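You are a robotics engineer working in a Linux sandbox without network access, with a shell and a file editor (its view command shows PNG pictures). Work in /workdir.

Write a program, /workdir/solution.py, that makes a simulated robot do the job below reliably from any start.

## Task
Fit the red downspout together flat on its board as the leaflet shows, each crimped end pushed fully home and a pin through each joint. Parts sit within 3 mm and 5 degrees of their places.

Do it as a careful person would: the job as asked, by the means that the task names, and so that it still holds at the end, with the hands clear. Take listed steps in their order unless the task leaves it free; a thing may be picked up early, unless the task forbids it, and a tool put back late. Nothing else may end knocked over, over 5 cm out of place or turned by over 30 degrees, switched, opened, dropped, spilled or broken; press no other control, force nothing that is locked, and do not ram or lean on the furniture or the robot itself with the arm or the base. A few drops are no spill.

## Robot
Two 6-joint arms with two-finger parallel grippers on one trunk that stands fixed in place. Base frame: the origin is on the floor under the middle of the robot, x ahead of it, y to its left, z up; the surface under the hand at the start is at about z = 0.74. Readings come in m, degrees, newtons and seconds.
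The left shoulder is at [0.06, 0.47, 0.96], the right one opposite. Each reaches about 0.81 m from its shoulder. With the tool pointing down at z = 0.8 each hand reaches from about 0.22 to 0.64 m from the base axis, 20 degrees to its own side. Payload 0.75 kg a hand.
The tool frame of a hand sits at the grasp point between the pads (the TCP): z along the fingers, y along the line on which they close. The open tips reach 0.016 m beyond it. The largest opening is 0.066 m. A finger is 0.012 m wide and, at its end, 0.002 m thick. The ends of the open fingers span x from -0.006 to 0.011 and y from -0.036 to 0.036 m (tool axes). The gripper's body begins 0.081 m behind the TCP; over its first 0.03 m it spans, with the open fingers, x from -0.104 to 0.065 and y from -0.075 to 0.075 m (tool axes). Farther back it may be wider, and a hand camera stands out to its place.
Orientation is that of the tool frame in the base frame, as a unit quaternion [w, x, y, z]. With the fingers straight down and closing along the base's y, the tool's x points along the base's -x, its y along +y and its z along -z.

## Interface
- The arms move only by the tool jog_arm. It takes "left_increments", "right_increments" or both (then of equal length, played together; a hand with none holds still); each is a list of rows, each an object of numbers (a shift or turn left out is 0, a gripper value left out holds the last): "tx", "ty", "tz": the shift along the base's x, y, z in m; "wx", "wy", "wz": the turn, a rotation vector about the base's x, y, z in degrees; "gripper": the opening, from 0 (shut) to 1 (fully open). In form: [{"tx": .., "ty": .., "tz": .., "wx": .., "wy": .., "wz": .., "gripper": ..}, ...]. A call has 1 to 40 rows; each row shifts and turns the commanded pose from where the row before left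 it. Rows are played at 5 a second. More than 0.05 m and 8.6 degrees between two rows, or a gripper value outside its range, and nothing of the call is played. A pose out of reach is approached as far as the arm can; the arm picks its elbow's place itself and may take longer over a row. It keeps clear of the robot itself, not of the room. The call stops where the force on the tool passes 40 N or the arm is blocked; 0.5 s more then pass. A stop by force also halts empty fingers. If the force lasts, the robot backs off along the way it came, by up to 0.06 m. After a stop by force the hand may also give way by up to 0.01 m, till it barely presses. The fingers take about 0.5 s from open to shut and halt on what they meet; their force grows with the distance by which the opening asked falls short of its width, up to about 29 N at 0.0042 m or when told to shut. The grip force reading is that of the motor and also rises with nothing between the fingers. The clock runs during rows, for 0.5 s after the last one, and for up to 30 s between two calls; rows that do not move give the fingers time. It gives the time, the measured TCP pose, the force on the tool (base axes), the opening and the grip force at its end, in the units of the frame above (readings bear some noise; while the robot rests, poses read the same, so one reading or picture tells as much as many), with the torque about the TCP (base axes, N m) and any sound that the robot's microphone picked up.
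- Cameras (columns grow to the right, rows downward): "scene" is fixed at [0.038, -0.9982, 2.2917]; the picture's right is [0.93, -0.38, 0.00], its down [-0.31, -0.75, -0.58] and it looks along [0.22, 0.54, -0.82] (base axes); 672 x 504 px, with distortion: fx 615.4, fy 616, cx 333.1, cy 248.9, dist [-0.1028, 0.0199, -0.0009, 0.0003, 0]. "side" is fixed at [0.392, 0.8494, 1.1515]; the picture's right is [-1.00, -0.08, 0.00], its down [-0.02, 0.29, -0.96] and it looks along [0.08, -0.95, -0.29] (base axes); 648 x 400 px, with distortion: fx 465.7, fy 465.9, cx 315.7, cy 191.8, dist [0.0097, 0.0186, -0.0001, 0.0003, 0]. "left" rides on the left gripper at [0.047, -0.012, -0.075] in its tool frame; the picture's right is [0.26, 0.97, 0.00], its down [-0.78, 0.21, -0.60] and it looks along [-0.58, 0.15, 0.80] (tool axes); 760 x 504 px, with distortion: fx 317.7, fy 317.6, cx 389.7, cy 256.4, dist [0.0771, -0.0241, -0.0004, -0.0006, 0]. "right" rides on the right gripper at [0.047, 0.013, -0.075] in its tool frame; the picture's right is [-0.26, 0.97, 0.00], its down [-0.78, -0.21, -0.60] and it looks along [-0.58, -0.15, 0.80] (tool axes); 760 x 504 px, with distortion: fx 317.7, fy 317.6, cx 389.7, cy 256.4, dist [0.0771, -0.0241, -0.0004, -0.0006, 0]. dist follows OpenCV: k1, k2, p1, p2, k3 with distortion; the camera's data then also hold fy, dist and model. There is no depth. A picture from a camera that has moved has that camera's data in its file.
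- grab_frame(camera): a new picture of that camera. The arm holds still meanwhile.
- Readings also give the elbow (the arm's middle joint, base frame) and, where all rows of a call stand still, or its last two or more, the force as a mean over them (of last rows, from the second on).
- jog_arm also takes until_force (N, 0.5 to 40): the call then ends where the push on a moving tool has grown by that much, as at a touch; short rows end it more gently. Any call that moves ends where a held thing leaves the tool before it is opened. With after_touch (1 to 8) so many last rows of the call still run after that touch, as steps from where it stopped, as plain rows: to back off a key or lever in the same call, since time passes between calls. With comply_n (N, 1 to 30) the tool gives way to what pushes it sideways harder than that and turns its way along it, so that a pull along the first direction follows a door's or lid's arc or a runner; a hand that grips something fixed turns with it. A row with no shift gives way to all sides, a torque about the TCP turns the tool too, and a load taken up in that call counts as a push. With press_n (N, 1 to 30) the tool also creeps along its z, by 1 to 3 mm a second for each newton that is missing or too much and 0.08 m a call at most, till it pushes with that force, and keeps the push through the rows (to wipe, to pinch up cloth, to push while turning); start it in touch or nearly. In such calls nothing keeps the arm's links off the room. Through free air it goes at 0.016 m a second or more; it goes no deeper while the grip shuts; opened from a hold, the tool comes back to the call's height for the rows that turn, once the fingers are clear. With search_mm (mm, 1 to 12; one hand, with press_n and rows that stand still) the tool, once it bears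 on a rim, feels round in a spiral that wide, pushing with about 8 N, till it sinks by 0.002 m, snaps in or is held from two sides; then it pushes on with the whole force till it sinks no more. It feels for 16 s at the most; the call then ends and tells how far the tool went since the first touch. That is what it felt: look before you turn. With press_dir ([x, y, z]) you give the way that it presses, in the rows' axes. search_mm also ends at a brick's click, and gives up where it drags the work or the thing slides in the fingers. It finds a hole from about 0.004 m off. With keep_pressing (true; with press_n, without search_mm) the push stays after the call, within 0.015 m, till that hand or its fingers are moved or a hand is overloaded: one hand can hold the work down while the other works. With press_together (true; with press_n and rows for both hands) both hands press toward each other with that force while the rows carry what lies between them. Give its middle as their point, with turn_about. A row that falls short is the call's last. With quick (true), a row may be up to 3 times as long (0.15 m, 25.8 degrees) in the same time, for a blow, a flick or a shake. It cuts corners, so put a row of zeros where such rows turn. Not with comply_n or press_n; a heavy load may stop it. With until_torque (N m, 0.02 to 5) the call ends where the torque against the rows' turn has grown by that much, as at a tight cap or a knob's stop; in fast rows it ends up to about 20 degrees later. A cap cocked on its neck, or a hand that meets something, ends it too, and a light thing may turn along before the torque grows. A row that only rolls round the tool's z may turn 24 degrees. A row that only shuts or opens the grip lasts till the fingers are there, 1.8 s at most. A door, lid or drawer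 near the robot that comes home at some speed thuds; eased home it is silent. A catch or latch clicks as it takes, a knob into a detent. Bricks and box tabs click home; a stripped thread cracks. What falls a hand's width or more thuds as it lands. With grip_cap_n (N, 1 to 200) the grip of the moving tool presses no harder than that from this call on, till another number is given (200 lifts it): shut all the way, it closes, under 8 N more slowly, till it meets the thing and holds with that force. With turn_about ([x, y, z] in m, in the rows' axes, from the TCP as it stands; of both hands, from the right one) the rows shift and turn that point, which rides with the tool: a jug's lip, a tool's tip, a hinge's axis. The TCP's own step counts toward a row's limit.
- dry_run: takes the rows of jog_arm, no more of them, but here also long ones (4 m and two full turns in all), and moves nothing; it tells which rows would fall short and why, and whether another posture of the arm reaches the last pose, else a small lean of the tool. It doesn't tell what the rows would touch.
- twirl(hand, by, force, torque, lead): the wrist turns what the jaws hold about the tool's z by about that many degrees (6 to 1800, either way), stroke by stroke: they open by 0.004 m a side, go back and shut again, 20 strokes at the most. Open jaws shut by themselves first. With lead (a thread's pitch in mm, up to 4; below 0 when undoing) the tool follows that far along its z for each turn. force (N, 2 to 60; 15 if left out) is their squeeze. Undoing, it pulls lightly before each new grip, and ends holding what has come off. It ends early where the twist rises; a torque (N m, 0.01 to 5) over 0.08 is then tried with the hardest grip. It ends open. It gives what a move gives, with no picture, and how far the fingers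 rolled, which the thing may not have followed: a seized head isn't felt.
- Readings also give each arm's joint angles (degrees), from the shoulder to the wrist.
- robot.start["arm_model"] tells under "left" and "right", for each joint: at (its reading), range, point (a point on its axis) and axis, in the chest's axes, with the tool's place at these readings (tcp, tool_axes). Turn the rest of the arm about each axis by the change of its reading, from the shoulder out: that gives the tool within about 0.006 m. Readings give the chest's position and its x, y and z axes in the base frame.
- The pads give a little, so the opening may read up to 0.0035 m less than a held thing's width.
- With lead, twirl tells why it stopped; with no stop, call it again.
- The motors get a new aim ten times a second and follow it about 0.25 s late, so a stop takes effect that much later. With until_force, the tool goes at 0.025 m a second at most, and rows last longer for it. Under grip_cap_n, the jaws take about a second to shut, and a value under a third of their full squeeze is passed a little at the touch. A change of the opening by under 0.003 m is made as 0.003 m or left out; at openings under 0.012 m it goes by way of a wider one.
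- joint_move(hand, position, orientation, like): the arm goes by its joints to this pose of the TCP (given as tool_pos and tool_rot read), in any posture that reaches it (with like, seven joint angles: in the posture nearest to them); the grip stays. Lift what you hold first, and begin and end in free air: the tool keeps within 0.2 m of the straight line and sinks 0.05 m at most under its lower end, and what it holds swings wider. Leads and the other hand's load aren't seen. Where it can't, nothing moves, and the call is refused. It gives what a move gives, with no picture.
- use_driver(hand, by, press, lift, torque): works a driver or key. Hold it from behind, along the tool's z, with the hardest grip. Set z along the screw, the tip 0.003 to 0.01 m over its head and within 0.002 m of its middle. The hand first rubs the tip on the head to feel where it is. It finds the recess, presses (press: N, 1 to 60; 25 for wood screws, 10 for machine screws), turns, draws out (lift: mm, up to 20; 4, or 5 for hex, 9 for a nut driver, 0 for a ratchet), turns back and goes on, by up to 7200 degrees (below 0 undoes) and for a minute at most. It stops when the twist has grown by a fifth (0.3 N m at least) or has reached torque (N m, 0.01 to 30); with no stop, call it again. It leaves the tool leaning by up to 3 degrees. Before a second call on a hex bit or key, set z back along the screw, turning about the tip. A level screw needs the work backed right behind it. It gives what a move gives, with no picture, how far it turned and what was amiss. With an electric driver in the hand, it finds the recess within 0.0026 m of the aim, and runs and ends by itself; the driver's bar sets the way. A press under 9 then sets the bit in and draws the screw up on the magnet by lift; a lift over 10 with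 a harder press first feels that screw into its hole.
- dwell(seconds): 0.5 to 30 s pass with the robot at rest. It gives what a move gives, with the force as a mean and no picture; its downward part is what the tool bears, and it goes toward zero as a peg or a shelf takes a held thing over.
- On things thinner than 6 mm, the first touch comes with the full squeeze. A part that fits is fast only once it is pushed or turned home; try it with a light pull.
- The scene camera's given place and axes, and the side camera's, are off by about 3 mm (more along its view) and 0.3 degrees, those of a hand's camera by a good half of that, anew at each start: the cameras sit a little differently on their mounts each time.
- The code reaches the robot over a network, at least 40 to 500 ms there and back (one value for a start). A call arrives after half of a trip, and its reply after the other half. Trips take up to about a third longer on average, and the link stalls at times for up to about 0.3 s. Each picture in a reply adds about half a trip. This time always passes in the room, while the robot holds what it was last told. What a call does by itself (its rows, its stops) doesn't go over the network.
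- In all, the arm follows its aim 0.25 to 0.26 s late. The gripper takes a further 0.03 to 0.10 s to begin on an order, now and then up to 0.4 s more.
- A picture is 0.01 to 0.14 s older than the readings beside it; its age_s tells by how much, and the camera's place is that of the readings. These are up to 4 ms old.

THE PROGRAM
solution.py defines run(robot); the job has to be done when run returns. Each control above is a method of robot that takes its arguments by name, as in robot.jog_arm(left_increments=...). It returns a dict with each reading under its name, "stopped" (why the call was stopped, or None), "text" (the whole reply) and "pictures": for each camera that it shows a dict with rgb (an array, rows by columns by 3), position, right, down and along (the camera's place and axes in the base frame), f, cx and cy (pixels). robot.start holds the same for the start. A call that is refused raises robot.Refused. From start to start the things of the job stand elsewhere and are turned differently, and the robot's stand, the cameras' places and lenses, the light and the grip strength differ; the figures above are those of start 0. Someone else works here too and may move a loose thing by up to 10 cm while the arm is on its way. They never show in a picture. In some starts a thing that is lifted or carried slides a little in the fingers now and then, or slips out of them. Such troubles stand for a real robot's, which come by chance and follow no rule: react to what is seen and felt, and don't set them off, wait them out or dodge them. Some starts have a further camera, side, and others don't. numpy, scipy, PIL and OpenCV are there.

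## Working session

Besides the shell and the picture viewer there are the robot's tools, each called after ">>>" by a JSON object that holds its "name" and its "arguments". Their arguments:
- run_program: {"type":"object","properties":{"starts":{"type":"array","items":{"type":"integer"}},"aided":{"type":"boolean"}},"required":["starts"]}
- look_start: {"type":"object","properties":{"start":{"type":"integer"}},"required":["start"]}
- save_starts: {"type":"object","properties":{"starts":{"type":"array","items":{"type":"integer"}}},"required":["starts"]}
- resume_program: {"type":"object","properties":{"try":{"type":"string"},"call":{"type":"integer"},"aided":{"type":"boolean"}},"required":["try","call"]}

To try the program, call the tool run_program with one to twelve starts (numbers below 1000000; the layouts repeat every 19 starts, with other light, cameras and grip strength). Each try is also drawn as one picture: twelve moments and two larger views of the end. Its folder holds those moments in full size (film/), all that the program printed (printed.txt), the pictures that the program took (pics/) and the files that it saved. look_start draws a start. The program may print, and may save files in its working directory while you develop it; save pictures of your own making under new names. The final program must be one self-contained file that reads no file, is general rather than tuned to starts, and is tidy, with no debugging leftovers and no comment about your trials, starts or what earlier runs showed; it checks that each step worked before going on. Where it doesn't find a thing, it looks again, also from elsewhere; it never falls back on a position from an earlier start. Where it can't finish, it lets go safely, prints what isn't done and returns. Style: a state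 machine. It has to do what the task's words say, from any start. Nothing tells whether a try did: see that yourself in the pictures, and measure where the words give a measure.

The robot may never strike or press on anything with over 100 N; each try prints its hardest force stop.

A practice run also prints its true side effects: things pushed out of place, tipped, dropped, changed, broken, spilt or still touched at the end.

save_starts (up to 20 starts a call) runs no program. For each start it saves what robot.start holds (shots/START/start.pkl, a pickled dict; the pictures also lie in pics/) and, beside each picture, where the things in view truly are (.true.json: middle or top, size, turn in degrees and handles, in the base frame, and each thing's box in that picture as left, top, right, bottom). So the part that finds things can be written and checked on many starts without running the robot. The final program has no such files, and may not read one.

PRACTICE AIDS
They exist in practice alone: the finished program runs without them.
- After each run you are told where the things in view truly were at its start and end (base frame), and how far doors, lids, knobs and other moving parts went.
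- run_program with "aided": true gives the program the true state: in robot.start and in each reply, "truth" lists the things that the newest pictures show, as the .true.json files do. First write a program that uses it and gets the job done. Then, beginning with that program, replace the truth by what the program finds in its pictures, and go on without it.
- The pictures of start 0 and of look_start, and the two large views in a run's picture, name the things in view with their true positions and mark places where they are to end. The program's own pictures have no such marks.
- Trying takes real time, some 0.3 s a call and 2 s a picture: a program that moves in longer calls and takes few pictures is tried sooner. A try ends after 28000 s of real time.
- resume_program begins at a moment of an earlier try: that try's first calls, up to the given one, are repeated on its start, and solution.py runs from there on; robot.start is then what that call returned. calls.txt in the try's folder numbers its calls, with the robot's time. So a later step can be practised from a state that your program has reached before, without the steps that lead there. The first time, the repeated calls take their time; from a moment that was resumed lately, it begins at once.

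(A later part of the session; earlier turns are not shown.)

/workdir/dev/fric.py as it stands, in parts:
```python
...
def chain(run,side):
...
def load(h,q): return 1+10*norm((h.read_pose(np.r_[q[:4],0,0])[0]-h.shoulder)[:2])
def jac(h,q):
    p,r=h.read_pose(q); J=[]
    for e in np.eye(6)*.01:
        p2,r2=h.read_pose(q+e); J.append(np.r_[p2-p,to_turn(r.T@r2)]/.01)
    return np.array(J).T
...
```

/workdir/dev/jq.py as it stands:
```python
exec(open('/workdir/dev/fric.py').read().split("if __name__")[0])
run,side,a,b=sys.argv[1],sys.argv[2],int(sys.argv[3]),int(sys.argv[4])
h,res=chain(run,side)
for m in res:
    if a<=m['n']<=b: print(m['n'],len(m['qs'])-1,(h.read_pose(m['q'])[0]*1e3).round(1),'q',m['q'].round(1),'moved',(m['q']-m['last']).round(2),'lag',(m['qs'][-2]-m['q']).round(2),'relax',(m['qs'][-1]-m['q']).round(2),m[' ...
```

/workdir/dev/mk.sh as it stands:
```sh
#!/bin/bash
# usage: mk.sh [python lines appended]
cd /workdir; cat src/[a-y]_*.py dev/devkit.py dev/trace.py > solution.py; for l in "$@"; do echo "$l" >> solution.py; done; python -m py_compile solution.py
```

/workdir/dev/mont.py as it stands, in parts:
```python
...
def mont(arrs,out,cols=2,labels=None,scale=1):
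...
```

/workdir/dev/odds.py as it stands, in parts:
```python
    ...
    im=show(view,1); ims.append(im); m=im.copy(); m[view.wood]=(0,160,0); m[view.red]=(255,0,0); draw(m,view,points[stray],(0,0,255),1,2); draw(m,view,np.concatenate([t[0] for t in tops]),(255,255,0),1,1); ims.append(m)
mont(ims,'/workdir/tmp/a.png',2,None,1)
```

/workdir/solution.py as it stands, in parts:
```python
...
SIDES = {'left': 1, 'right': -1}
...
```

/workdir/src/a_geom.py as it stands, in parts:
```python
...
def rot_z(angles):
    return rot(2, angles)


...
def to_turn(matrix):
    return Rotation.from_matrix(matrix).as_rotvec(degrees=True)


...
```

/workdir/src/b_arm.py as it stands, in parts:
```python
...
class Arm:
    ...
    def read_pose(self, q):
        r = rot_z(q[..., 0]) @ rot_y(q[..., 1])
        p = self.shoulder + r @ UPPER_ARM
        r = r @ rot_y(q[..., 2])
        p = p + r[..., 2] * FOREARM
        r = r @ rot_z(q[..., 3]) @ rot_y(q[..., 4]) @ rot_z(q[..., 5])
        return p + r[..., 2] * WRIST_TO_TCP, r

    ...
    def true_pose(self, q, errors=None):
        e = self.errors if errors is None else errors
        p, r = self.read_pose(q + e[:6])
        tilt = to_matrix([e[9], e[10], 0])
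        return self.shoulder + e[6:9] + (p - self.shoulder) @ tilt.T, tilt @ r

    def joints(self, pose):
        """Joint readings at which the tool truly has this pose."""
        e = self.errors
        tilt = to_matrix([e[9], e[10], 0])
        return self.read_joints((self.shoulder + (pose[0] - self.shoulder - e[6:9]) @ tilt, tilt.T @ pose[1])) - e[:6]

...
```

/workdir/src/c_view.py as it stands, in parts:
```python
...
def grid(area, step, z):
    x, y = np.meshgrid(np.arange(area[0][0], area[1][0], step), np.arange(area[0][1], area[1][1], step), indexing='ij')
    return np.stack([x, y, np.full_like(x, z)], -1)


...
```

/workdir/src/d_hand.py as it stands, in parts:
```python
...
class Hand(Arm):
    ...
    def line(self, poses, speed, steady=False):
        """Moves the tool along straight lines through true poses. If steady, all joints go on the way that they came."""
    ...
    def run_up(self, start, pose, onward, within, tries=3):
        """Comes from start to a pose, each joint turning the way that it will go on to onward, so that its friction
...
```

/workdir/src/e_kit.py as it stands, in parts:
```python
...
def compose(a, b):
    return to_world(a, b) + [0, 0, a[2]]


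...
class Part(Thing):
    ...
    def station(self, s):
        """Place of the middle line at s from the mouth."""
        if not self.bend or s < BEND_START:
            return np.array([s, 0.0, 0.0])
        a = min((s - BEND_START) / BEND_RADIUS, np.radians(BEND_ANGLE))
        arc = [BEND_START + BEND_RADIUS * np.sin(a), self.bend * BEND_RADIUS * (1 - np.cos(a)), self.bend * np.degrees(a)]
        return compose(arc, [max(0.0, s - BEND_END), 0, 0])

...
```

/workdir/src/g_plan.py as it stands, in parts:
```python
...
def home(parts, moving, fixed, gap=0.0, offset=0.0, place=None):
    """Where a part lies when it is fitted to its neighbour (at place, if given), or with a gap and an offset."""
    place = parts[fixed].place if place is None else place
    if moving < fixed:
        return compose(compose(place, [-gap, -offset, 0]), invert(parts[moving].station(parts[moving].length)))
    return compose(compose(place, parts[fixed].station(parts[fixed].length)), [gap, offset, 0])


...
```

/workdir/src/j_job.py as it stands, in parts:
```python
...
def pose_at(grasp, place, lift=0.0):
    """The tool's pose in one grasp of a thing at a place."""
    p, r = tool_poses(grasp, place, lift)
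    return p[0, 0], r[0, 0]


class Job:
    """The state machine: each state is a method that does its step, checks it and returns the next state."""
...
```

```bash
cd /workdir && python dev/jq.py 030_start113 left 224 240 | cut -c1-230; python dev/jq.py 030_start113 left 320 336| cut -c1-230; python dev/fric.py $(ls runs | grep ^030)
```

```text
225 22 [397.4  77.5 865.2] q [-51.5  33.3  79.4   6.5  59.9 -37.2] moved [-15.02  28.28 -35.25  25.02   9.25  55.37] lag [-0.29 -1.27  0.24  0.38  0.53 -0.73] relax [-0.06 -1.95 -0.29  0.25  0.64 -0.4 ] 0.0658
227 10 [395.8  82.  852.6] q [-51.4  33.5  81.7   7.1  57.5 -38. ] moved [ 0.03  0.25  2.21  0.61 -2.36 -0.89] lag [-0.36 -1.03  0.04  0.11  0.3  -0.44] relax [-0.13 -1.71 -0.49 -0.01  0.42 -0.11] 0.0658
228 9 [395.   81.4 806.5] q [-51.5  37.7  84.    7.5  50.8 -39.3] moved [-0.04  4.19  2.3   0.4  -6.68 -1.24] lag [-0.35 -1.05 -0.13  0.32  0.61 -0.32] relax [-0.12 -1.72 -0.66  0.19  0.72  0.01] 0.0658
230 10 [400.4  82.1 810.6] q [-51.   37.8  82.9   7.6  51.8 -38.6] moved [ 0.49  0.16 -1.16 -0.31  0.99  0.9 ] lag [ 0.03 -1.15 -0.77  0.04  0.49 -0.13] relax [-0.21 -1.83 -0.28  0.17  0.4  -0.46] 0.056
231 10 [398.2  82.  807.4] q [-51.2  37.8  83.5   7.7  51.  -39.4] moved [-0.21  0.04  0.65  0.13 -0.77 -0.74] lag [ 0.24 -0.87 -1.31 -0.03  0.84  0.51] relax [ 0.   -1.55 -0.82  0.1   0.75  0.18] 0.056
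232 10 [400.7  81.7 809.1] q [-51.1  37.9  83.    7.8  51.4 -38.5] moved [ 0.16  0.09 -0.52  0.09  0.33  0.87] lag [ 0.19 -0.75 -1.22 -0.1   0.77 -0.03] relax [-0.04 -1.43 -0.73  0.03  0.68 -0.35] 0.056
233 10 [400.3  82.6 806.6] q [-51.   38.2  82.9   7.6  51.5 -39.1] moved [ 0.08  0.31 -0.09 -0.21  0.18 -0.6 ] lag [ 0.07 -0.95 -1.06  0.07  0.54  0.11] relax [-0.16 -1.63 -0.57  0.2   0.45 -0.22] 0.056
234 5 [406.1  76.5 807.2] q [-50.9  39.3  80.8   7.6  52.  -38.4] moved [ 0.06  1.06 -2.08  0.02  0.43  0.74] lag [ 0.45 -1.04 -0.97 -0.06  0.82  0.27] relax [ 0.21 -1.73 -0.49  0.07  0.73 -0.06] 0.056
235 5 [414.2  75.8 807.1] q [-50.3  40.4  78.7   7.3  53.1 -37.7] moved [ 0.69  1.11 -2.12 -0.32  1.11  0.63] lag [ 0.49 -1.06 -1.   -0.04  0.84  0.52] relax [ 0.26 -1.75 -0.51  0.09  0.75  0.19] 0.056
236 5 [423.4  74.2 806.6] q [-49.5  41.8  76.1   6.9  54.3 -36.4] moved [ 0.73  1.38 -2.57 -0.39  1.18  1.31] lag [ 0.37 -1.29 -0.71  0.11  0.74  0.16] relax [ 0.14 -1.99 -0.22  0.23  0.65 -0.17] 0.056
237 5 [430.9  73.4 807. ] q [-49.   42.8  74.1   6.9  55.3 -35.9] moved [ 0.52  1.02 -2.04 -0.01  1.02  0.53] lag [ 0.32 -1.22 -0.86 -0.03  0.75  0.24] relax [ 0.09 -1.93 -0.38  0.09  0.66 -0.08] 0.056
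238 4 [430.9  73.3 807. ] q [-49.   42.8  74.2   6.9  55.1 -35.9] moved [-0.   -0.05  0.1   0.01 -0.15 -0.01] lag [-0.13 -1.59 -0.68  0.17  0.59 -0.19] relax [-0.13 -1.59 -0.68  0.17  0.59 -0.19] 0.056
240 10 [431.4  72.4 865.2] q [-49.   38.   71.    6.2  62.9 -34.7] moved [ 0.04 -4.75 -3.31 -0.4   7.95  1.24] lag [-0.13 -2.45 -1.32  0.02  1.07  0.29] relax [-0.14 -1.74 -0.79  0.15  0.96 -0.04] 0.0661
321 10 [421.   83.4 852.2] q [-48.7  36.   77.3   5.3  58.5 -31. ] moved [-0.06  0.7   1.66 -0.09 -2.75 -0.47] lag [-0.21 -0.68 -0.68  0.25  0.51 -0.16] relax [ 0.02 -1.36 -1.21  0.12  0.62  0.17] 0.0661
322 10 [424.8  82.5 853.8] q [-48.5  36.1  76.7   5.5  58.4 -30.8] moved [ 0.19  0.17 -0.59  0.18 -0.1   0.19] lag [-0.3  -0.82 -0.16  0.18  0.5  -0.14] relax [-0.07 -1.5  -0.69  0.05  0.61  0.19] 0.0661
323 10 [423.6  84.3 852.3] q [-48.4  36.   77.2   5.5  58.4 -30.4] moved [ 0.03 -0.1   0.46 -0.   -0.06  0.33] lag [-0.41 -0.84 -0.15  0.14  0.54 -0.45] relax [-0.18 -1.54 -0.68  0.02  0.65 -0.12] 0.0661
324 9 [422.   84.3 806.2] q [-48.6  40.1  79.4   6.   52.3 -31.4] moved [-0.16  4.07  2.24  0.51 -6.1  -0.96] lag [-0.34 -0.93 -0.22  0.17  0.58 -0.62] relax [-0.11 -1.62 -0.74  0.04  0.69 -0.29] 0.0661
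326 10 [435.9  85.8 809.1] q [-47.4  41.1  76.9   5.8  53.4 -30.6] moved [ 1.23  0.98 -2.48 -0.19  1.3   0.82] lag [ 0.29 -1.03 -1.05 -0.24  0.91  0.59] relax [ 0.06 -1.73 -0.57 -0.11  0.82  0.26] 0.056
327 10 [436.9  89.4 807.3] q [-46.9  41.1  77.2   5.3  53.4 -29.8] moved [ 0.5   0.01  0.31 -0.52 -0.03  0.71] lag [-0.03 -0.86 -1.26  0.19  0.75  0.06] relax [-0.26 -1.56 -0.78  0.31  0.66 -0.27] 0.056
328 10 [435.5  88.  807.5] q [-47.3  41.1  77.4   6.   53.2 -30.8] moved [-0.42 -0.08  0.16  0.71 -0.18 -0.93] lag [ 0.11 -0.63 -1.61 -0.14  0.81  0.54] relax [-0.12 -1.33 -1.13 -0.01  0.72  0.21] 0.056
329 10 [436.2  86.6 807.6] q [-47.3  41.4  76.7   5.9  53.6 -30.6] moved [-0.03  0.32 -0.65 -0.11  0.43  0.19] lag [ 0.24 -0.73 -1.3  -0.31  0.41  0.72] relax [ 0.01 -1.43 -0.81 -0.18  0.32  0.39] 0.056
330 5 [444.1  82.  806.2] q [-46.9  43.   73.9   5.3  54.5 -29.2] moved [ 0.44  1.6  -2.77 -0.6   0.87  1.43] lag [ 0.22 -1.02 -1.05  0.08  0.69 -0.05] relax [-0.01 -1.73 -0.56  0.21  0.6  -0.38] 0.056
331 5 [450.   82.2 806.6] q [-46.4  43.8  72.2   5.3  55.6 -29. ] moved [ 0.44  0.85 -1.75  0.01  1.1   0.13] lag [ 0.26 -0.75 -1.57 -0.01  0.72  0.13] relax [ 0.03 -1.47 -1.08  0.12  0.63 -0.2 ] 0.056
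332 5 [458.8  78.5 808.5] q [-46.   45.3  69.    5.1  57.1 -28.5] moved [ 0.43  1.45 -3.18 -0.21  1.53  0.53] lag [ 0.29 -0.71 -1.3  -0.01  0.44  0.2 ] relax [ 0.06 -1.43 -0.81  0.12  0.34 -0.12] 0.056
333 5 [466.4  76.5 807.7] q [-45.5  46.8  66.3   4.9  58.3 -27.8] moved [ 0.45  1.48 -2.71 -0.21  1.22  0.65] lag [ 0.26 -0.68 -1.33  0.    0.36  0.2 ] relax [ 0.03 -1.41 -0.84  0.13  0.27 -0.13] 0.056
334 4 [466.7  76.4 808.6] q [-45.5  46.8  66.    4.9  58.7 -27.8] moved [ 0.01  0.05 -0.29 -0.01  0.34  0.03] lag [-0.14 -1.38 -0.89  0.03  0.39  0.13] relax [-0.14 -1.38 -0.89  0.03  0.39  0.13] 0.056
336 10 [466.3  75.6 866.1] q [-45.5  42.2  63.1   4.3  65.8 -26.7] moved [ 0.   -4.59 -2.97 -0.6   7.35  1.1 ] lag [-0.11 -1.96 -2.22  0.04  1.49  0.35] relax [-0.13 -1.24 -1.68  0.15  1.38  0.03] 0.0658
109 l 455 f [0.273 0.088 0.405 0.214 0.164 0.333] c [-0.19 -0.81 -0.5   0.04  0.13 -0.02] ld [-0.32 -0.03] res [0.21 0.3  0.47 0.17 0.34 0.32]
109 r 303 f [0.288 0.09  0.374 0.184 0.047 0.332] c [ 0.05 -0.66 -0.35  0.04 -0.15  0.01] ld [-0.29 -0.06] res [0.13 0.29 0.45 0.19 0.32 0.23]
110 l 319 f [0.334 0.085 0.37  0.164 0.032 0.302] c [-0.08 -0.67 -0.32  0.03 -0.18 -0.01] ld [-0.29 -0.01] res [0.18 0.25 0.39 0.21 0.3  0.25]
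110 r 342 f [0.29  0.088 0.404 0.122 0.077 0.233] c [-0.03 -0.59 -0.49 -0.07 -0.12 -0.02] ld [-0.28 -0.06] res [0.19 0.3  0.46 0.22 0.34 0.25]
111 l 287 f [0.324 0.097 0.351 0.102 0.099 0.403] c [ 0.01 -0.65 -0.47  0.04 -0.06  0.01] ld [-0.28 -0.08] res [0.12 0.2  0.27 0.1  0.23 0.19]
111 r 211 f [0.336 0.092 0.427 0.216 0.117 0.281] c [-0.01 -0.66 -0.5   0.    0.01 -0.02] ld [-0.31 -0.01] res [0.11 0.21 0.33 0.16 0.27 0.22]
112 l 521 f [0.223 0.09  0.38  0.148 0.124 0.309] c [ 0.18 -0.48 -0.64 -0.04 -0.09  0.  ] ld [-0.3  -0.09] res [0.16 0.26 0.33 0.2  0.28 0.22]
112 r 393 f [0.253 0.092 0.347 0.205 0.025 0.301] c [ 0.   -0.66 -0.53  0.05  0.   -0.04] ld [-0.27 -0.04] res [0.18 0.28 0.44 0.16 0.35 0.23]
113 l 642 f [0.25  0.102 0.435 0.164 0.148 0.311] c [ 0.03 -0.49 -0.56 -0.01 -0.14  0.  ] ld [-0.35 -0.05] res [0.22 0.32 0.5  0.27 0.34 0.36]
113 r 396 f [0.339 0.093 0.46  0.154 0.102 0.293] c [ 0.07 -0.6  -0.65  0.04  0.15 -0.01] ld [-0.3  -0.03] res [0.17 0.36 0.54 0.22 0.36 0.22]
114 l 410 f [0.283 0.093 0.368 0.202 0.152 0.291] c [ 0.02 -0.48 -0.47 -0.07 -0.02  0.01] ld [-0.25 -0.2 ] res [0.2  0.32 0.65 0.16 0.45 0.25]
114 r 430 f [0.348 0.09  0.382 0.172 0.059 0.356] c [ 0.   -0.65 -0.49  0.03 -0.1  -0.03] ld [-0.29  0.01] res [0.21 0.32 0.5  0.25 0.43 0.34]
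115 l 483 f [0.256 0.091 0.381 0.15  0.156 0.233] c [-0.04 -0.87 -0.29 -0.04 -0.13  0.03] ld [-0.31  0.01] res [0.2  0.45 0.63 0.21 0.38 0.23]
115 r 253 f [0.251 0.089 0.565 0.205 0.097 0.285] c [-0.05 -0.53 -0.62  0.02 -0.04 -0.03] ld [-0.3  -0.02] res [0.2  0.34 0.39 0.18 0.29 0.24]
116 l 378 f [0.284 0.091 0.441 0.146 0.03  0.335] c [ 0.02 -0.73 -0.46 -0.18 -0.07  0.03] ld [-0.23 -0.09] res [0.19 0.32 0.46 0.22 0.33 0.28]
116 r 293 f [0.274 0.098 0.472 0.118 0.024 0.227] c [ 0.   -0.57 -0.79 -0.1   0.12 -0.01] ld [-0.26 -0.06] res [0.17 0.3  0.4  0.24 0.28 0.28]
117 l 274 f [0.277 0.098 0.466 0.177 0.122 0.25 ] c [-0.1  -0.43 -0.38 -0.01 -0.19  0.  ] ld [-0.31 -0.12] res [0.14 0.21 0.23 0.14 0.22 0.18]
117 r 268 f [0.251 0.089 0.439 0.174 0.088 0.286] c [-0.02 -0.72 -0.35  0.04 -0.06  0.01] ld [-0.32 -0.03] res [0.15 0.23 0.38 0.19 0.28 0.2 ]
118 l 303 f [0.32  0.097 0.427 0.187 0.116 0.338] c [ 0.02 -0.6  -0.47 -0.1  -0.01  0.01] ld [-0.3  -0.05] res [0.12 0.2  0.31 0.16 0.32 0.29]
118 r 239 f [0.266 0.094 0.469 0.183 0.141 0.286] c [ 0.13 -0.74 -0.59  0.14  0.11 -0.02] ld [-0.24 -0.02] res [0.17 0.38 0.59 0.14 0.35 0.27]
```

```bash
cd /workdir && cat > dev/fr2.py <<'EOF'
exec(open('/workdir/dev/fric.py').read().split("if __name__")[0])
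D=[]
for run in sys.argv[1:]:
    for side in SIDES:
        h,res=chain(run,side); A=[];b=[]; res=[m for m in res if np.isfinite(m['qs']).all()]
        for m in res:
            m['ld']=ld=load(h,m['q']); m['Ji']=Ji=np.linalg.inv(jac(h,m['q']))
            if m['w']<.06 or h.read_pose(m['q'])[0][2]<.84: continue
            d=np.sign(m['qs'][-2]-m['qs'][-1]); big=(np.abs(m['q']-m['last'])>1.5)&(np.abs(m['qs'][-2]-m['qs'][-1])>.7*np.array([.23,.09*ld,.5,.13,.1,.33]))
            for j in np.flatnonzero(big):
                a=np.zeros(24); a[j]=d[j]*(ld if j==1 else 1); a[6+j]=1; a[12+j]=ld-6 if j in(1,2) else 0; a[18:]=Ji[j]; A.append(a); b.append(m['qs'][-2][j]-m['q'][j])
        A,b=map(np.array,(A,b))
        if len(b)<60: continue
        x=np.linalg.solve(A.T@A+np.diag([1e-6]*6+[.01]*12+[10]*3+[.001]*3),A.T@b)
        for m in res:
            c=x[6:12]+x[12:18]*(m['ld']-6)+m['Ji']@x[18:]
            D.append(dict(run=run,side=side,n=m['n'],rows=len(m['qs'])-1,cs=m['qs']-c,q=m['q'],last=m['last'],w=m['w'],ld=m['ld'],z=h.read_pose(m['q'])[0][2],raw=m['qs'],x=x))
pickle.dump(D,open('/workdir/tmp/D.pkl','wb')); print(len(D))
EOF
python dev/fr2.py $(ls runs | grep ^030) && cat > /tmp/p.py <<'EOF'
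import pickle,numpy as np,matplotlib; matplotlib.use('Agg'); import matplotlib.pyplot as plt
D=pickle.load(open('/workdir/tmp/D.pkl','rb')); fig,ax=plt.subplots(3,4,figsize=(18,12))
for j in range(6):
    for k,(name,sel) in enumerate((('short',lambda m:m['rows']<=6),('long',lambda m:m['rows']>10))):
        a=ax[j//2,j%2*2+k]; M=[m for m in D if sel(m) and (m['w']>.05 or m['w']>.02)]
        mv=np.array([m['q'][j]-m['last'][j] for m in M]); lag=np.array([m['cs'][-2][j]-m['q'][j] for m in M]); ld=np.array([m['ld'] for m in M])
        a.scatter(np.clip(mv,-3-k*7,3+k*7),lag,c=ld,s=6,cmap='jet',vmin=3,vmax=7); a.set_title(f'j{j} {name}'); a.set_ylim(-1.6,1.6); a.grid()
plt.tight_layout(); plt.savefig('/workdir/tmp/a.png',dpi=80)
EOF
python /tmp/p.py
```

```text
3516Traceback (most recent call last):
  File "/tmp/p.py", line 1, in <module>
    import pickle,numpy as np,matplotlib; matplotlib.use('Agg'); import matplotlib.pyplot as plt
    ^^^^^^^^^^^^^^^^^^^^^^^^^^^^^^^^^^^^
ModuleNotFoundError: No module named 'matplotlib'
```

```bash
cd /workdir && cat dev/plot.py | head -30
```

```text
import numpy as np,cv2
COL=[(255,0,0),(0,160,0),(0,0,255),(200,120,0),(160,0,160),(0,160,160),(0,0,0)]
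def plot(ys,title='',W=440,H=300,x=None,lim=None):
    im=np.full((H,W,3),255,np.uint8); ys=[np.asarray(y,float) for y in ys]
    lo,hi=lim or (min(np.nanmin(y) for y in ys),max(np.nanmax(y) for y in ys)); hi+=1e-9
    for i,y in enumerate(ys):
        xx=np.arange(len(y)) if x is None else np.asarray(x,float); X=20+(xx-xx.min())/(np.ptp(xx)+1e-12)*(W-40); Y=H-20-(y-lo)/(hi-lo)*(H-45)
        P=np.c_[X,Y].round().astype(np.int32); cv2.polylines(im,[P],False,COL[i%7],1,cv2.LINE_AA)
        for p in P: cv2.circle(im,tuple(map(int,p)),2,COL[i%7],-1)
    cv2.putText(im,f'{title} [{lo:.3g},{hi:.3g}]',(5,15),0,.45,(0,0,0),1); return im
```

```bash
cd /workdir && cat >> dev/plot.py <<'EOF'
def scat(x,y,c=None,title='',xl=None,yl=None,W=440,H=330,gx=1,gy=.5):
    im=np.full((H,W,3),255,np.uint8); x,y=np.asarray(x,float),np.asarray(y,float); xl=xl or (x.min(),x.max()); yl=yl or (y.min(),y.max())
    fx=lambda v:(10+(np.clip(v,*xl)-xl[0])/(xl[1]-xl[0])*(W-20)); fy=lambda v:(H-10-(np.clip(v,*yl)-yl[0])/(yl[1]-yl[0])*(H-30))
    for v in np.arange(np.ceil(xl[0]/gx),xl[1]/gx+1e-9)*gx: cv2.line(im,(int(fx(v)),20),(int(fx(v)),H-10),(215,)*3 if abs(v)>1e-9 else (90,)*3); cv2.putText(im,f'{v:.3g}',(int(fx(v)),H-1),0,.33,(0,0,0))
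    for v in np.arange(np.ceil(yl[0]/gy),yl[1]/gy+1e-9)*gy: cv2.line(im,(10,int(fy(v))),(W-10,int(fy(v))),(215,)*3 if abs(v)>1e-9 else (90,)*3); cv2.putText(im,f'{v:.3g}',(0,int(fy(v))),0,.33,(0,0,0))
    cols=cv2.applyColorMap((np.clip(np.zeros(len(x)) if c is None else c,0,1)*255).astype(np.uint8)[None],cv2.COLORMAP_JET)[0][:,::-1]
    for a,b,k in zip(fx(x),fy(y),cols): cv2.circle(im,(int(a),int(b)),2,tuple(map(int,k)),-1)
    cv2.putText(im,title,(30,14),0,.5,(0,0,0),1); return im
EOF
cat > /tmp/p.py <<'EOF'
import sys; sys.path.insert(0,'/workdir/dev')
import pickle; from plot import *; from mont import mont
D=pickle.load(open('/workdir/tmp/D.pkl','rb')); ims=[]
for j in range(6):
    for k,(name,sel) in enumerate((('short',lambda m:m['rows']<=6),('long',lambda m:m['rows']>10))):
        M=[m for m in D if sel(m) and m['w']>.02]
        mv=np.array([m['q'][j]-m['last'][j] for m in M]); lag=np.array([m['cs'][-2][j]-m['q'][j] for m in M]); ld=np.array([m['ld'] for m in M])
        ims.append(scat(mv,lag,(ld-3)/4,f'j{j} {name}',(-3-7*k,3+7*k),(-1.6,1.6),gx=1+k))
mont(ims,'/workdir/tmp/a.png',4,None,1)
EOF
python /tmp/p.py
```

```text
(no output)
```

View /workdir/tmp/a.png

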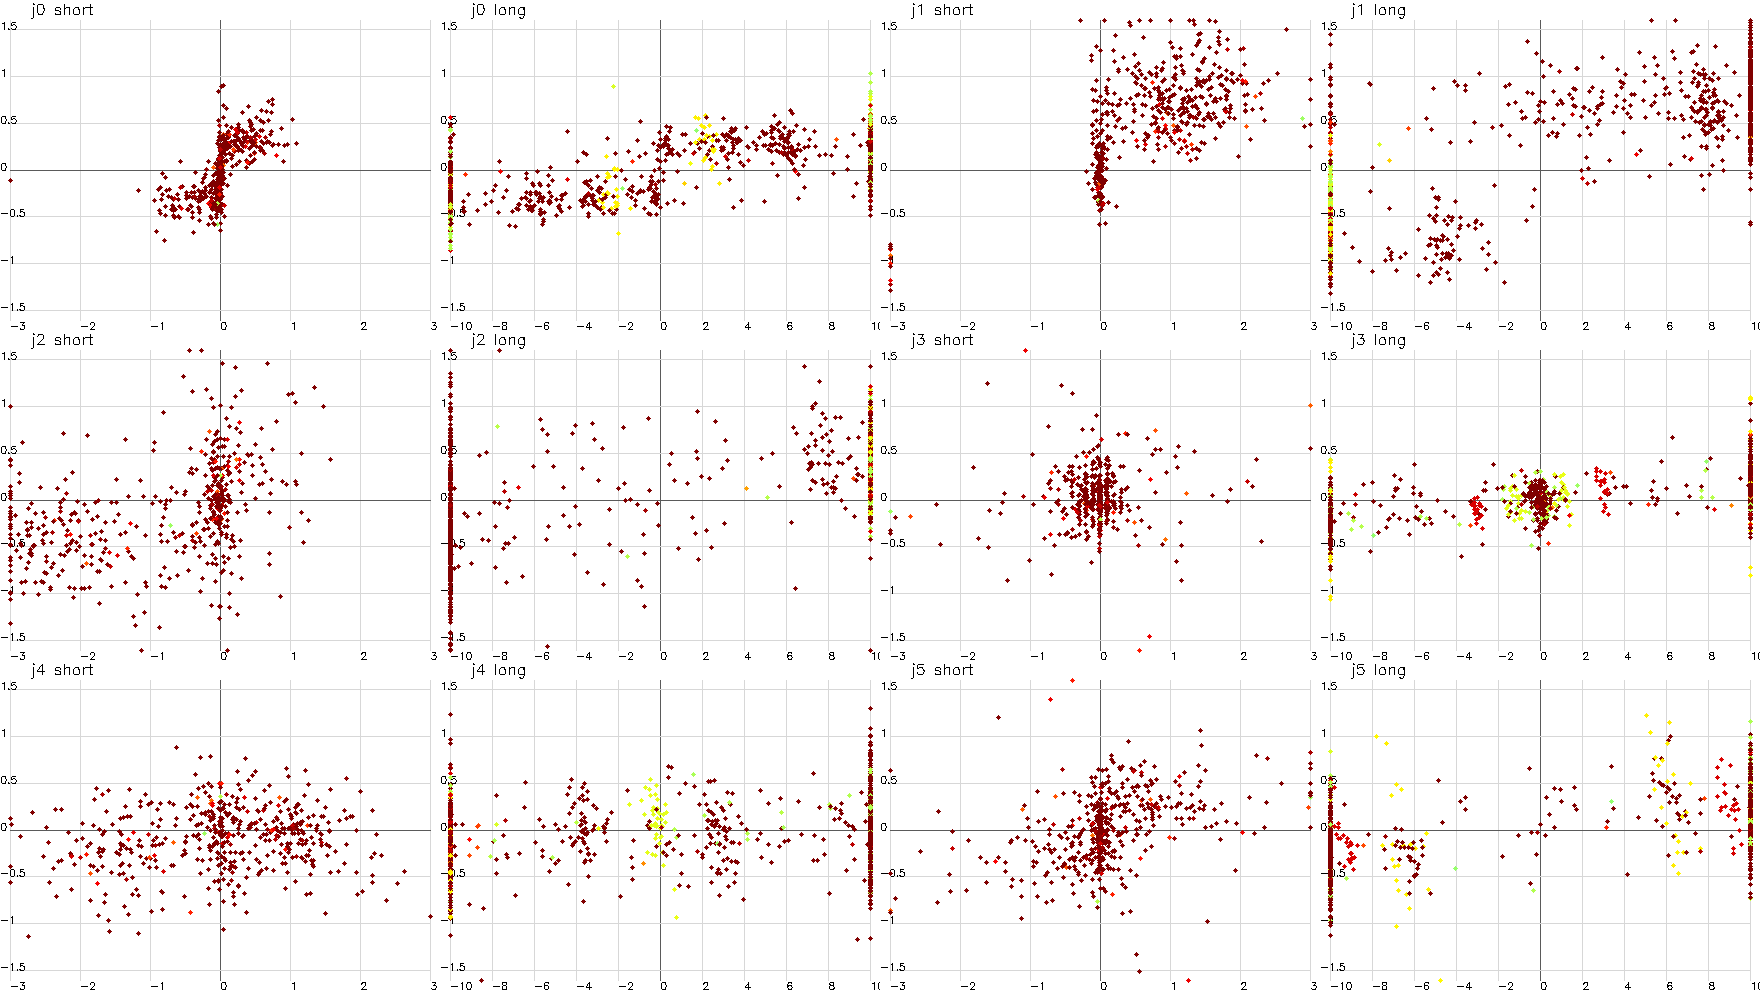

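```bash
cd /workdir && cat > dev/sl.py <<'EOF'
import sys,re,glob
for run in sys.argv[1:]:
    L=open(run+'/printed.txt').read().split('\n'); cur=None
    for i,l in enumerate(L):
        m=re.match(r'(\d+) \[\d+s\] PUSH (\w) (\w)\w+ lean(\S+)',l)
        if m: cur=m
        if l.strip().startswith('slide'):
            T=[x.split('/') for x in l.split()[1:]]; res=next((x for x in L[i:i+6] if 'seam' in x),'').split('gap')[-1]
            print(run[-3:],'%3s'%cur[1],cur[2],cur[3],'%3s'%cur[4],'->%5s |'%res,' '.join('%2.0f:%+.1f,%s'%(float(t[0]),float(t[1]),t[3][1:]) for t in T))
EOF
python dev/sl.py runs/030_* | awk 'length>75'
```

```text
109 171 A l  12 ->  0.0 | 41:-6.6,0.0 29:-0.8,3.1 32:-0.7,1.9 32:+1.7,0.5 32:-1.6,-0.1 21:+0.7,-0.9 14:+0.9,1.4  8:-1.0,4.6  0:-0.4,-1.6 -0:-0.2,1.0
109 215 S l   0 ->  0.3 | 40:+5.7,0.0 34:+2.8,6.7 31:+0.3,1.1 23:+0.6,0.2 16:+0.3,0.2  6:+0.8,0.2 -1:-0.4,2.2
109 257 B l  12 ->  0.4 | 32:+6.3,0.0 32:+1.3,3.0 29:+1.2,2.8 32:+0.3,-0.2 30:-0.0,0.7 24:-1.3,0.1 15:+0.1,0.3  7:-0.1,1.1 -0:-0.5,0.3
109 299 C r   0 ->  0.0 | 41:+2.2,0.0 32:-0.3,7.4 32:+1.7,0.1 29:-1.2,1.6 32:+0.1,0.2 22:+0.6,2.3 16:+1.7,0.1  8:+1.1,0.4 -0:-2.0,0.1
109 341 M r   0 ->  0.8 | 40:-4.6,0.0 33:-2.2,4.1 32:-1.0,-0.3 29:+0.3,0.9 32:+0.5,1.0 22:-0.2,1.2 17:+0.3,0.5  7:-0.1,-1.0 -4:+0.3,0.1
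110 275 A l  35 ->  0.0 | 39:+2.3,0.0 32:-0.4,5.5 33:-0.6,0.3 32:-1.4,0.5 29:+0.9,1.2 24:-0.1,0.4 15:+1.0,0.2  7:-1.4,1.2  0:-1.0,0.3 -0:-0.4,0.0
111 129 A l  25 ->  0.3 | 42:-2.4,0.0 30:+0.7,5.3 31:-0.9,0.6 23:+0.7,0.6 16:-1.0,0.1  8:+0.6,2.1 -1:-1.0,0.4
111 169 S l   0 ->  0.3 | 36:+1.8,0.0 30:+2.9,4.3 30:+0.6,1.5 32:-0.6,0.0 24:-0.8,0.4 14:+0.6,0.1  7:+0.6,0.5  0:-1.0,-0.4 -0:-1.1,0.7
111 210 B l  12 ->  0.0 | 40:+1.5,0.0 31:+1.7,4.2 31:+1.1,0.8 23:+0.3,1.0 13:+0.4,0.9  8:-0.6,0.3 -1:-0.6,0.2
111 251 C r -35 ->  0.9 | 41:+2.6,0.0 33:+3.8,3.1 34:+0.9,-0.4 31:+0.8,-0.4 30:-2.5,-0.2 23:+0.9,1.1 15:+0.1,-0.1  7:-0.4,0.2  0:+0.8,0.2 -1:+1.0,0.0
111 294 M r   0 ->  0.2 | 40:+2.3,0.0 31:+0.6,4.5 30:+0.5,0.5 22:-0.1,1.2 15:+0.8,0.5  8:+0.6,0.8  0:+0.2,0.5 -1:-0.0,0.5
112  97 A l   0 ->  0.2 | 41:-5.4,0.0 32:+1.5,3.7 30:-1.4,0.9 30:+0.0,0.2 22:+0.4,1.9 16:-0.6,1.0  7:+0.1,1.1  0:-1.3,0.8  0:+0.6,0.5 -1:-0.4,0.7
112 160 S l   0 ->  0.2 | 41:+2.6,0.0 31:+1.6,3.3 32:+0.6,1.4 32:+1.1,0.7 23:+0.9,-0.0 15:-1.0,1.7  7:+0.2,0.6 -2:-0.4,1.0
112 203 B l  12 ->  2.4 | 38:+0.9,0.0 30:+0.2,3.0 31:+0.7,1.3 33:+0.2,1.2 29:+1.5,0.2 23:-0.6,1.4 16:+0.1,0.5  9:+0.3,0.5 -3:+0.8,0.9
112 245 C r -25 ->  0.0 | 41:+3.1,0.0 31:+2.7,3.5 29:-1.8,1.8 32:+0.9,0.2 32:+0.7,1.2 22:-1.6,1.2 17:+0.6,0.4  7:+0.7,2.2 -0:-0.8,2.8 -2:+1.1,1.4
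112 289 M r   0 ->  2.0 | 40:+2.5,0.0 32:-0.9,1.5 31:-0.7,1.8 32:+0.8,0.6 31:-0.5,-0.7 23:+0.4,-0.0 15:+1.2,0.5  8:-0.3,0.8 -1:-0.2,0.9
113  99 A l  25 ->  5.3 | 38:-0.5,0.0 31:+1.7,1.7 30:-0.6,0.4 23:-1.8,1.0 18:-1.4,1.5  5:+0.9,1.0 -0:+1.0,0.5
113 178 S l  12 ->  0.4 | 40:+3.8,0.0 31:+2.1,4.1 30:+0.6,3.0 32:+1.1,-0.5 31:+0.3,-0.1 24:-2.2,1.3 15:+0.7,0.2  6:+1.0,0.2 -1:-1.3,1.9
113 224 B l  12 ->  nan | 35:+1.1,0.0 31:-0.3,3.8 33:+0.2,0.6 30:+0.3,2.4 31:-1.1,-0.3 24:+3.6,0.5 16:+1.6,0.4  6:+0.6,-0.2 -1:-0.9,0.3
113 318 B l  12 ->  nan | 43:+8.8,0.0 31:+1.6,2.9 31:-2.3,0.9 32:-0.5,1.2 31:+0.7,1.3 22:+2.7,-0.1 17:+0.2,0.3  7:+0.6,2.3 -1:-0.2,1.4
113 415 B l  12 ->  nan | 39:+5.0,0.0 30:-0.8,3.1 28:+1.1,2.6 33:-1.7,-0.2 31:-0.1,2.0 24:+2.5,-0.2 15:+0.9,1.8  6:+0.4,-0.3 -1:-0.6,-0.2
113 511 B l  12 ->  0.0 | 40:+1.7,0.0 32:+1.2,4.8 30:+0.8,2.3 32:+0.8,0.0 30:+0.3,-0.1 24:-1.7,1.2 14:-1.2,0.1  8:-1.2,0.5 -2:-1.3,0.0
113 553 C r   0 ->  0.7 | 37:-0.2,0.0 32:+0.2,6.4 31:+1.5,0.5 32:-0.3,0.4 29:+1.2,-0.2 23:-3.3,0.2 16:+0.1,0.7  5:+0.8,0.5 -0:+1.4,3.2 -2:+3.3,0.4
114 157 A l  25 ->  5.4 | 32:-2.2,0.0 30:+2.6,5.3 31:-0.1,3.2 32:-1.2,0.7 29:-0.2,0.3 24:-0.3,0.2 14:+2.0,0.1  8:+0.9,0.4 -2:-0.7,2.7
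114 235 S l  12 ->  0.2 | 39:+6.4,0.0 32:+2.7,2.5 29:+0.5,1.0 31:-0.2,2.8 34:-0.5,-0.2 21:+1.2,0.1 16:+1.3,1.1  7:-0.1,-0.3  0:+1.5,2.1 -2:+2.2,-0.1
114 278 B l  12 ->  0.0 | 36:+2.3,0.0 32:+2.5,2.9 32:-0.0,1.1 25:-0.7,2.0 14:+0.4,1.9  8:+0.4,0.0  1:-1.0,0.4 -3:+0.2,0.3
114 321 C r -35 ->  0.1 | 42:-1.6,0.0 32:-1.3,7.4 33:+1.6,-0.4 32:+1.3,-0.4 30:-2.1,3.6 22:+1.8,1.0 16:-0.1,-0.3  8:-0.0,1.1  1:-0.9,0.8  1:-0.2,-0.2 -0:+1.9,-0.2 -0:+0.7,0.2
114 367 M r   0 ->  2.0 | 44:+2.6,0.0 30:-1.8,6.3 31:-0.9,-0.2 32:+1.2,1.8 30:-0.3,-0.4 25:+1.2,0.4 16:+0.8,0.7  6:-0.7,0.8  1:-0.7,0.5 -0:-0.8,1.1
115  99 A l   0 ->  8.5 | 40:+0.5,0.0 36:-5.8,0.5 27:+3.4,0.6 30:+0.2,-0.4 31:+2.0,-0.2 26:-3.4,-0.0 16:-2.2,-0.1  7:+1.0,0.2 -2:+1.1,0.6
115 178 S l   0 ->  0.0 | 39:+4.0,0.0 32:+2.4,5.6 32:-0.1,1.6 30:+0.4,0.8 22:+0.5,-0.0 15:+0.4,-0.1  7:-0.9,0.2 -2:+0.6,0.7
115 223 B l  12 ->  3.7 | 36:+5.3,0.0 34:+4.4,2.4 32:-0.2,-0.1 30:-0.6,0.5 31:-0.5,0.6 24:-0.7,0.8 15:+0.0,0.2  7:+0.8,1.2 -0:-0.6,1.1
115 327 C r -25 ->  0.3 | 36:-8.6,0.0 31:+0.4,4.8 33:+1.3,0.7 31:-1.2,1.7 32:+0.8,1.2 22:+0.9,0.8 15:-0.5,1.4  8:+1.2,0.3 -0:+1.8,0.1
115 378 M r   0 ->  0.0 | 38:+1.3,0.0 32:-1.1,3.2 31:-0.3,0.9 22:+0.3,0.9 14:-1.3,0.1  7:-0.1,0.9  1:+0.0,0.9 -1:-0.1,1.8
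116 117 A l   0 ->  2.5 | 40:-0.5,0.0 33:+0.6,5.2 29:-1.4,0.5 33:-0.0,1.3 32:+1.5,1.4 25:-2.5,0.9 12:+0.2,-0.2  9:+1.5,1.2 -2:-1.7,1.1
117  85 A l  25 ->  0.9 | 38:-2.5,0.0 34:-0.8,3.4 31:-0.4,0.5 22:+1.3,0.2 13:-1.7,1.5  8:+0.3,0.4 -0:+0.7,0.5
117 124 S l  12 ->  0.1 | 41:+0.7,0.0 33:-0.7,2.7 31:+0.0,0.4 23:-0.1,0.5 14:-0.1,1.1  8:-0.2,1.0 -1:+0.3,0.4
117 163 B l  12 ->  0.0 | 40:-0.7,0.0 32:-0.4,3.2 31:+0.2,0.6 23:-0.3,1.1 15:+0.5,0.1  8:-0.0,0.6 -2:-0.7,0.9
117 204 C r   0 ->  0.0 | 38:-2.3,0.0 32:+0.2,7.0 31:-1.2,1.3 31:+0.0,1.2 23:-0.5,0.7 17:+0.5,0.7  6:+0.1,0.5 -0:+0.0,0.6 -1:+0.9,0.6
117 247 M r   0 ->  0.1 | 40:-0.3,0.0 32:-0.3,3.3 31:+0.3,0.4 22:+0.5,0.5 13:+0.7,0.5  8:-0.3,0.6 -0:+0.7,0.2
118 100 A l   0 ->  0.4 | 39:-2.9,0.0 35:-1.2,5.5 32:-2.2,0.4 31:+2.0,-0.0 31:+1.7,1.7 22:-0.3,2.9 16:-2.6,0.0  7:+0.3,0.4 -0:-0.2,0.3
118 143 S l   0 ->  0.1 | 39:+1.3,0.0 30:+2.4,4.8 32:-0.6,0.6 32:-0.9,0.8 30:-0.5,1.3 23:-0.1,0.5 14:+0.8,1.4  7:-0.7,0.2 -0:+0.7,0.3
118 184 B l  12 ->  0.0 | 35:+0.2,0.0 32:-0.0,3.4 30:+0.8,1.3 30:-0.7,0.7 31:+0.5,-0.4 24:-0.7,1.2 15:-0.6,0.6  7:-0.4,1.1 -0:-0.4,0.4
118 227 C r -25 ->  0.0 | 40:+4.8,0.0 31:+1.4,6.0 30:-1.3,0.2 32:-0.3,0.5 32:+2.1,0.6 22:-1.9,0.1 14:+0.5,5.1  9:+3.0,-0.0 -0:-0.4,1.3
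118 268 M r   0 ->  0.0 | 42:-1.7,0.0 31:-1.1,4.2 31:-1.2,1.8 29:+0.4,0.6 32:-0.5,1.0 22:-0.7,1.3 16:+0.3,-0.0  5:+1.3,2.4 -0:-1.2,2.0
```

```bash
cd /workdir && cat > dev/e2.py <<'EOF'
def xslide(self,moving,fixed,shut):
    hand,part,_,held=self.hold
    crimp=self.parts[min(self.step)]; ax=rot_z(compose(crimp.place,crimp.station(crimp.length))[2])
    def pose(back,lift=.01): return pose_at(held,home(self.parts,moving,fixed,shut+back),lift)
    def rep(tag):
        g,p=hand.true_pose(hand.goal),hand.pose
        print('  ',tag,'err',((p[0]-g[0])@ax*1e3).round(1),(to_turn(p[1]@g[1].T)@ax).round(1),'dq',(hand.q-hand.goal).round(2))
    hand.line([pose(.05)],.03)
    first,last=hand.joints(pose(.05)),hand.joints(pose(.04)); way=np.sign(last-first); print(last-first)
    for i in range(6):
        hand.run_up(pose(.049),pose(.04),pose(.01),1,1); rep('same')
    b=hand.bias.copy()
    for i in range(8):
        hand.bias=b+np.r_[ax@[0,.0005*(i+1),0],0,0,0]; hand.run_up(pose(.049),pose(.04),pose(.01),1,1); rep('lat+%.1f'%(.5*i+.5))
    hand.bias=b
    for i in range(6):
        hand.run_up(pose(.065),pose(.04),pose(.01),1,1); rep('long')
    for k in range(2):
        hand.line([pose(.075)],.03)
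        for i in range(14):
            hand.line([pose(.072-.003*i)],.025,steady=i>0); rep('step3 %d'%i)
    for k in range(2):
        hand.line([pose(.075)],.03)
        for i in range(5):
            hand.line([pose(.067-.008*i)],.025,steady=i>0); rep('step8 %d'%i)
    for k in range(2):
        hand.line([pose(.075)],.03)
        for i in range(5):
            hand.line([pose(.067-.008*i)],.006,steady=i>0); rep('slow8 %d'%i)
    raise SystemExit
Job.slide_home=xslide
_m=main
def main(robot):
    try: _m(robot)
    except SystemExit: pass
EOF
bash dev/mk.sh "RESUME=('030_start113',224)" "$(cat dev/e2.py)"
```

```text
(no output)
```

>>> {"name": "resume_program", "arguments": {"try": "030_start113", "call": 224, "aided": true}}

```text
start 113: the program ran to its end; ended at 719 s after 80 calls; force stops 0; side effects: spout top is still touched; picture: runs/031_start113/film.png
truly, at the start (base frame, m): red elbow middle [0.339, 0.246, 0.792], turned 115.0 degrees; short red pipe middle [0.456, -0.103, 0.792], turned 96.0 degrees; red elbow middle [0.534, 0.243, 0.792], turned -15.0 degrees; long red pipe middle [0.585, -0.139, 0.792], turned -90.0 degrees; red elbow middle [0.549, -0.46, 0.792], turned -90.0 degrees; medium red pipe middle [0.377, -0.385, 0.792], turned 154.0 degrees; sheet pin middle [0.444, 0.025, 0.758], turned 43.0 degrees; sheet pin middle [0.426, -0.217, 0.758], turned -134.0 degrees; sheet pin middle [0.524, -0.198, 0.758], turned 87.0 degrees; sheet pin middle [0.421, -0.014, 0.758], turned 176.0 degrees; sheet pin middle [0.529, -0.024, 0.758], turned -148.0 degrees; downspout kit board middle [0.45, -0.1, 0.755], turned -90.0 degrees
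truly, at the end (base frame, m): red elbow middle [0.373, 0.111, 0.801], turned -91.0 degrees; short red pipe middle [0.488, 0.05, 0.792], turned -16.0 degrees; red elbow middle [0.562, -0.008, 0.792], turned -16.0 degrees; long red pipe middle [0.585, -0.148, 0.792], turned -91.0 degrees; red elbow middle [0.549, -0.46, 0.792], turned -90.0 degrees; medium red pipe middle [0.377, -0.385, 0.792], turned 154.0 degrees; sheet pin middle [0.365, 0.005, 0.758], turned 11.0 degrees; sheet pin middle [0.421, -0.222, 0.759], turned -134.0 degrees; sheet pin middle [0.524, -0.191, 0.759], turned 87.0 degrees; sheet pin middle [0.406, -0.013, 0.759], turned -4.0 degrees; sheet pin middle [0.387, -0.104, 0.759], turned -150.0 degrees; downspout kit board middle [0.45, -0.1, 0.755], turned -90.0 degrees; wire leaf strainer middle [0.635, 0.142, 0.524], turned 90.0 degrees; downspout leaflet middle [0.795, 0.055, 0.873], turned -99.0 degrees
dq [-0.41 -0.82  1.36  0.33 -0.56 -0.74]
   step8 3 err [-3.8  0.7  0.9] [-0.  -0.2  0.1] dq [-0.24 -0.75  1.24  0.27 -0.61 -0.54]
   step8 4 err [-3.9 -1.1  1.5] [-0.  -0.2  0. ] dq [-0.42 -0.68  0.98  0.31 -0.43 -0.68]
   slow8 0 err [-4.3  0.9  1. ] [ 0.  -0.1  0. ] dq [-0.28 -0.75  1.18  0.29 -0.45 -0.54]
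   slow8 1 err [-3.9  0.   0.9] [-0.3 -0.5 -0.1] dq [-0.33 -0.88  1.5   0.39 -1.13 -0.61]
   slow8 2 err [-4.9  1.   1.2] [-0.  -0.3 -0. ] dq [-0.33 -1.    1.63  0.43 -0.85 -0.67]
   slow8 3 err [-3.1  1.4 -0.4] [-0.2 -0.5 -0.1] dq [-0.13 -0.74  1.55  0.39 -1.24 -0.46]
   slow8 4 err [-4.1  1.1  0.7] [-0.2 -0.5 -0. ] dq [-0.23 -0.98  1.77  0.42 -1.22 -0.6 ]
   slow8 0 err [-3.8  1.3 -0.4] [ 0.1 -0.5  0. ] dq [-0.32 -0.68  1.43  0.73 -0.96 -0.92]
   slow8 1 err [-5.6  2.2  0.6] [ 0.3 -0.2  0.1] dq [-0.35 -0.97  1.71  0.68 -0.64 -0.92]
   slow8 2 err [-5.1  2.8 -0.4] [ 0.3 -0.3  0. ] dq [-0.27 -0.88  1.77  0.73 -0.81 -0.81]
   slow8 3 err [-4.2  0.8 -0.2] [ 0.2 -0.6 -0. ] dq [-0.41 -0.77  1.57  0.87 -1.02 -1.  ]
   slow8 4 err [-3.9  2.  -0.8] [ 0.2 -0.3  0.1] dq [-0.21 -0.69  1.51  0.61 -0.86 -0.77]
       slide 35.4/2.1/0/z0.0 51.1/-1.4/0/z7.1 40.5/-0.9/0/z10.4 41.0/0.1/0/z11.4 40.6/-0.4/-0/z10.8 41.1/0.6/0/z10.5 41.3/-0.2/0/z10.7 41.0/0.2/0/z10.0 42.5/-1.3/-0/z10.1 41.9/-0.4/0/z10.8 43.1/-2.3/0/z9.9 43.7/-0.9/-0/z10.1 42.0/-1.8/0/z10.7 42.9/-2.4/0/z10.6 44.5/-3.1/-0/z10.5 42.2/-3.5/0/z10.9 43.2/-0.7/0/z11.0 41.8/-0.6/0/z11.2 44.0/-0.4/-0/z9.0 42.3/-0.7/-0/z10.2 43.1/-0.7/0/z10.1 43.4/-0.1/0/z9.7 79.8/-0.2/0/z9.3 77.3/-0.0/0/z10.2 73.3/0.6/0/z10.8 70.1/-0.8/0/z11.8 67.3/-0.3/0/z10.0 63.5/-1.5/0/z11.0 61.2/-1.2/0/z9.9 57.5/-2.8/0/z10.0 55.5/-1.4/0/z11.0 52.9/-2.4/-0/z10.3 49.8/-0.9/0/z11.4 46.7/-1.3/0/z9.8 42.8/-0.6/0/z9.2 39.4/-1.6/0/z9.9 37.7/-0.2/0/z10.4 79.3/-1.2/0/z9.9 76.0/-0.5/-0/z9.9 72.2/-0.7/-0/z9.9 70.7/-0.1/-0/z9.5 67.2/-2.0/-0/z9.6 63.5/-1.0/0/z9.4 61.3/-0.9/-0/z11.0 57.6/-0.5/-0/z10.3 54.0/-1.9/-0/z10.8 51.9/-1.1/-0/z11.4 48.5/-1.5/-0/z11.3 46.4/-1.2/-0/z9.9 42.3/-1.0/-0/z10.7 39.9/-1.4/-0/z10.2 36.9/-0.1/-0/z10.7 77.8/-0.2/-0/z9.9 69.9/-0.1/-0/z11.4 63.0/-0.1/-0/z10.5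 55.1/-1.5/-0/z10.8 46.1/-1.2/-0/z11.9 38.7/-0.5/-0/z10.8 77.7/0.3/0/z9.1 71.7/0.6/0/z12.1 63.2/0.6/0/z11.1 56.2/-0.3/-0/z10.8 46.8/-0.8/-0/z11.0 38.9/1.1/-0/z11.6 78.1/0.6/0/z9.8 71.2/-0.9/-0/z11.0 62.9/0.1/0/z11.0 55.9/-0.9/0/z11.3 46.1/-1.4/0/z9.6 39.1/-1.1/0/z10.8 79.3/-1.3/0/z7.9 70.8/-1.3/-0/z9.7 64.6/-2.3/-0/z10.6 56.1/-2.8/-0/z9.6 47.2/-0.8/0/z10.0 38.9/-2.1/-0/z9.3
```

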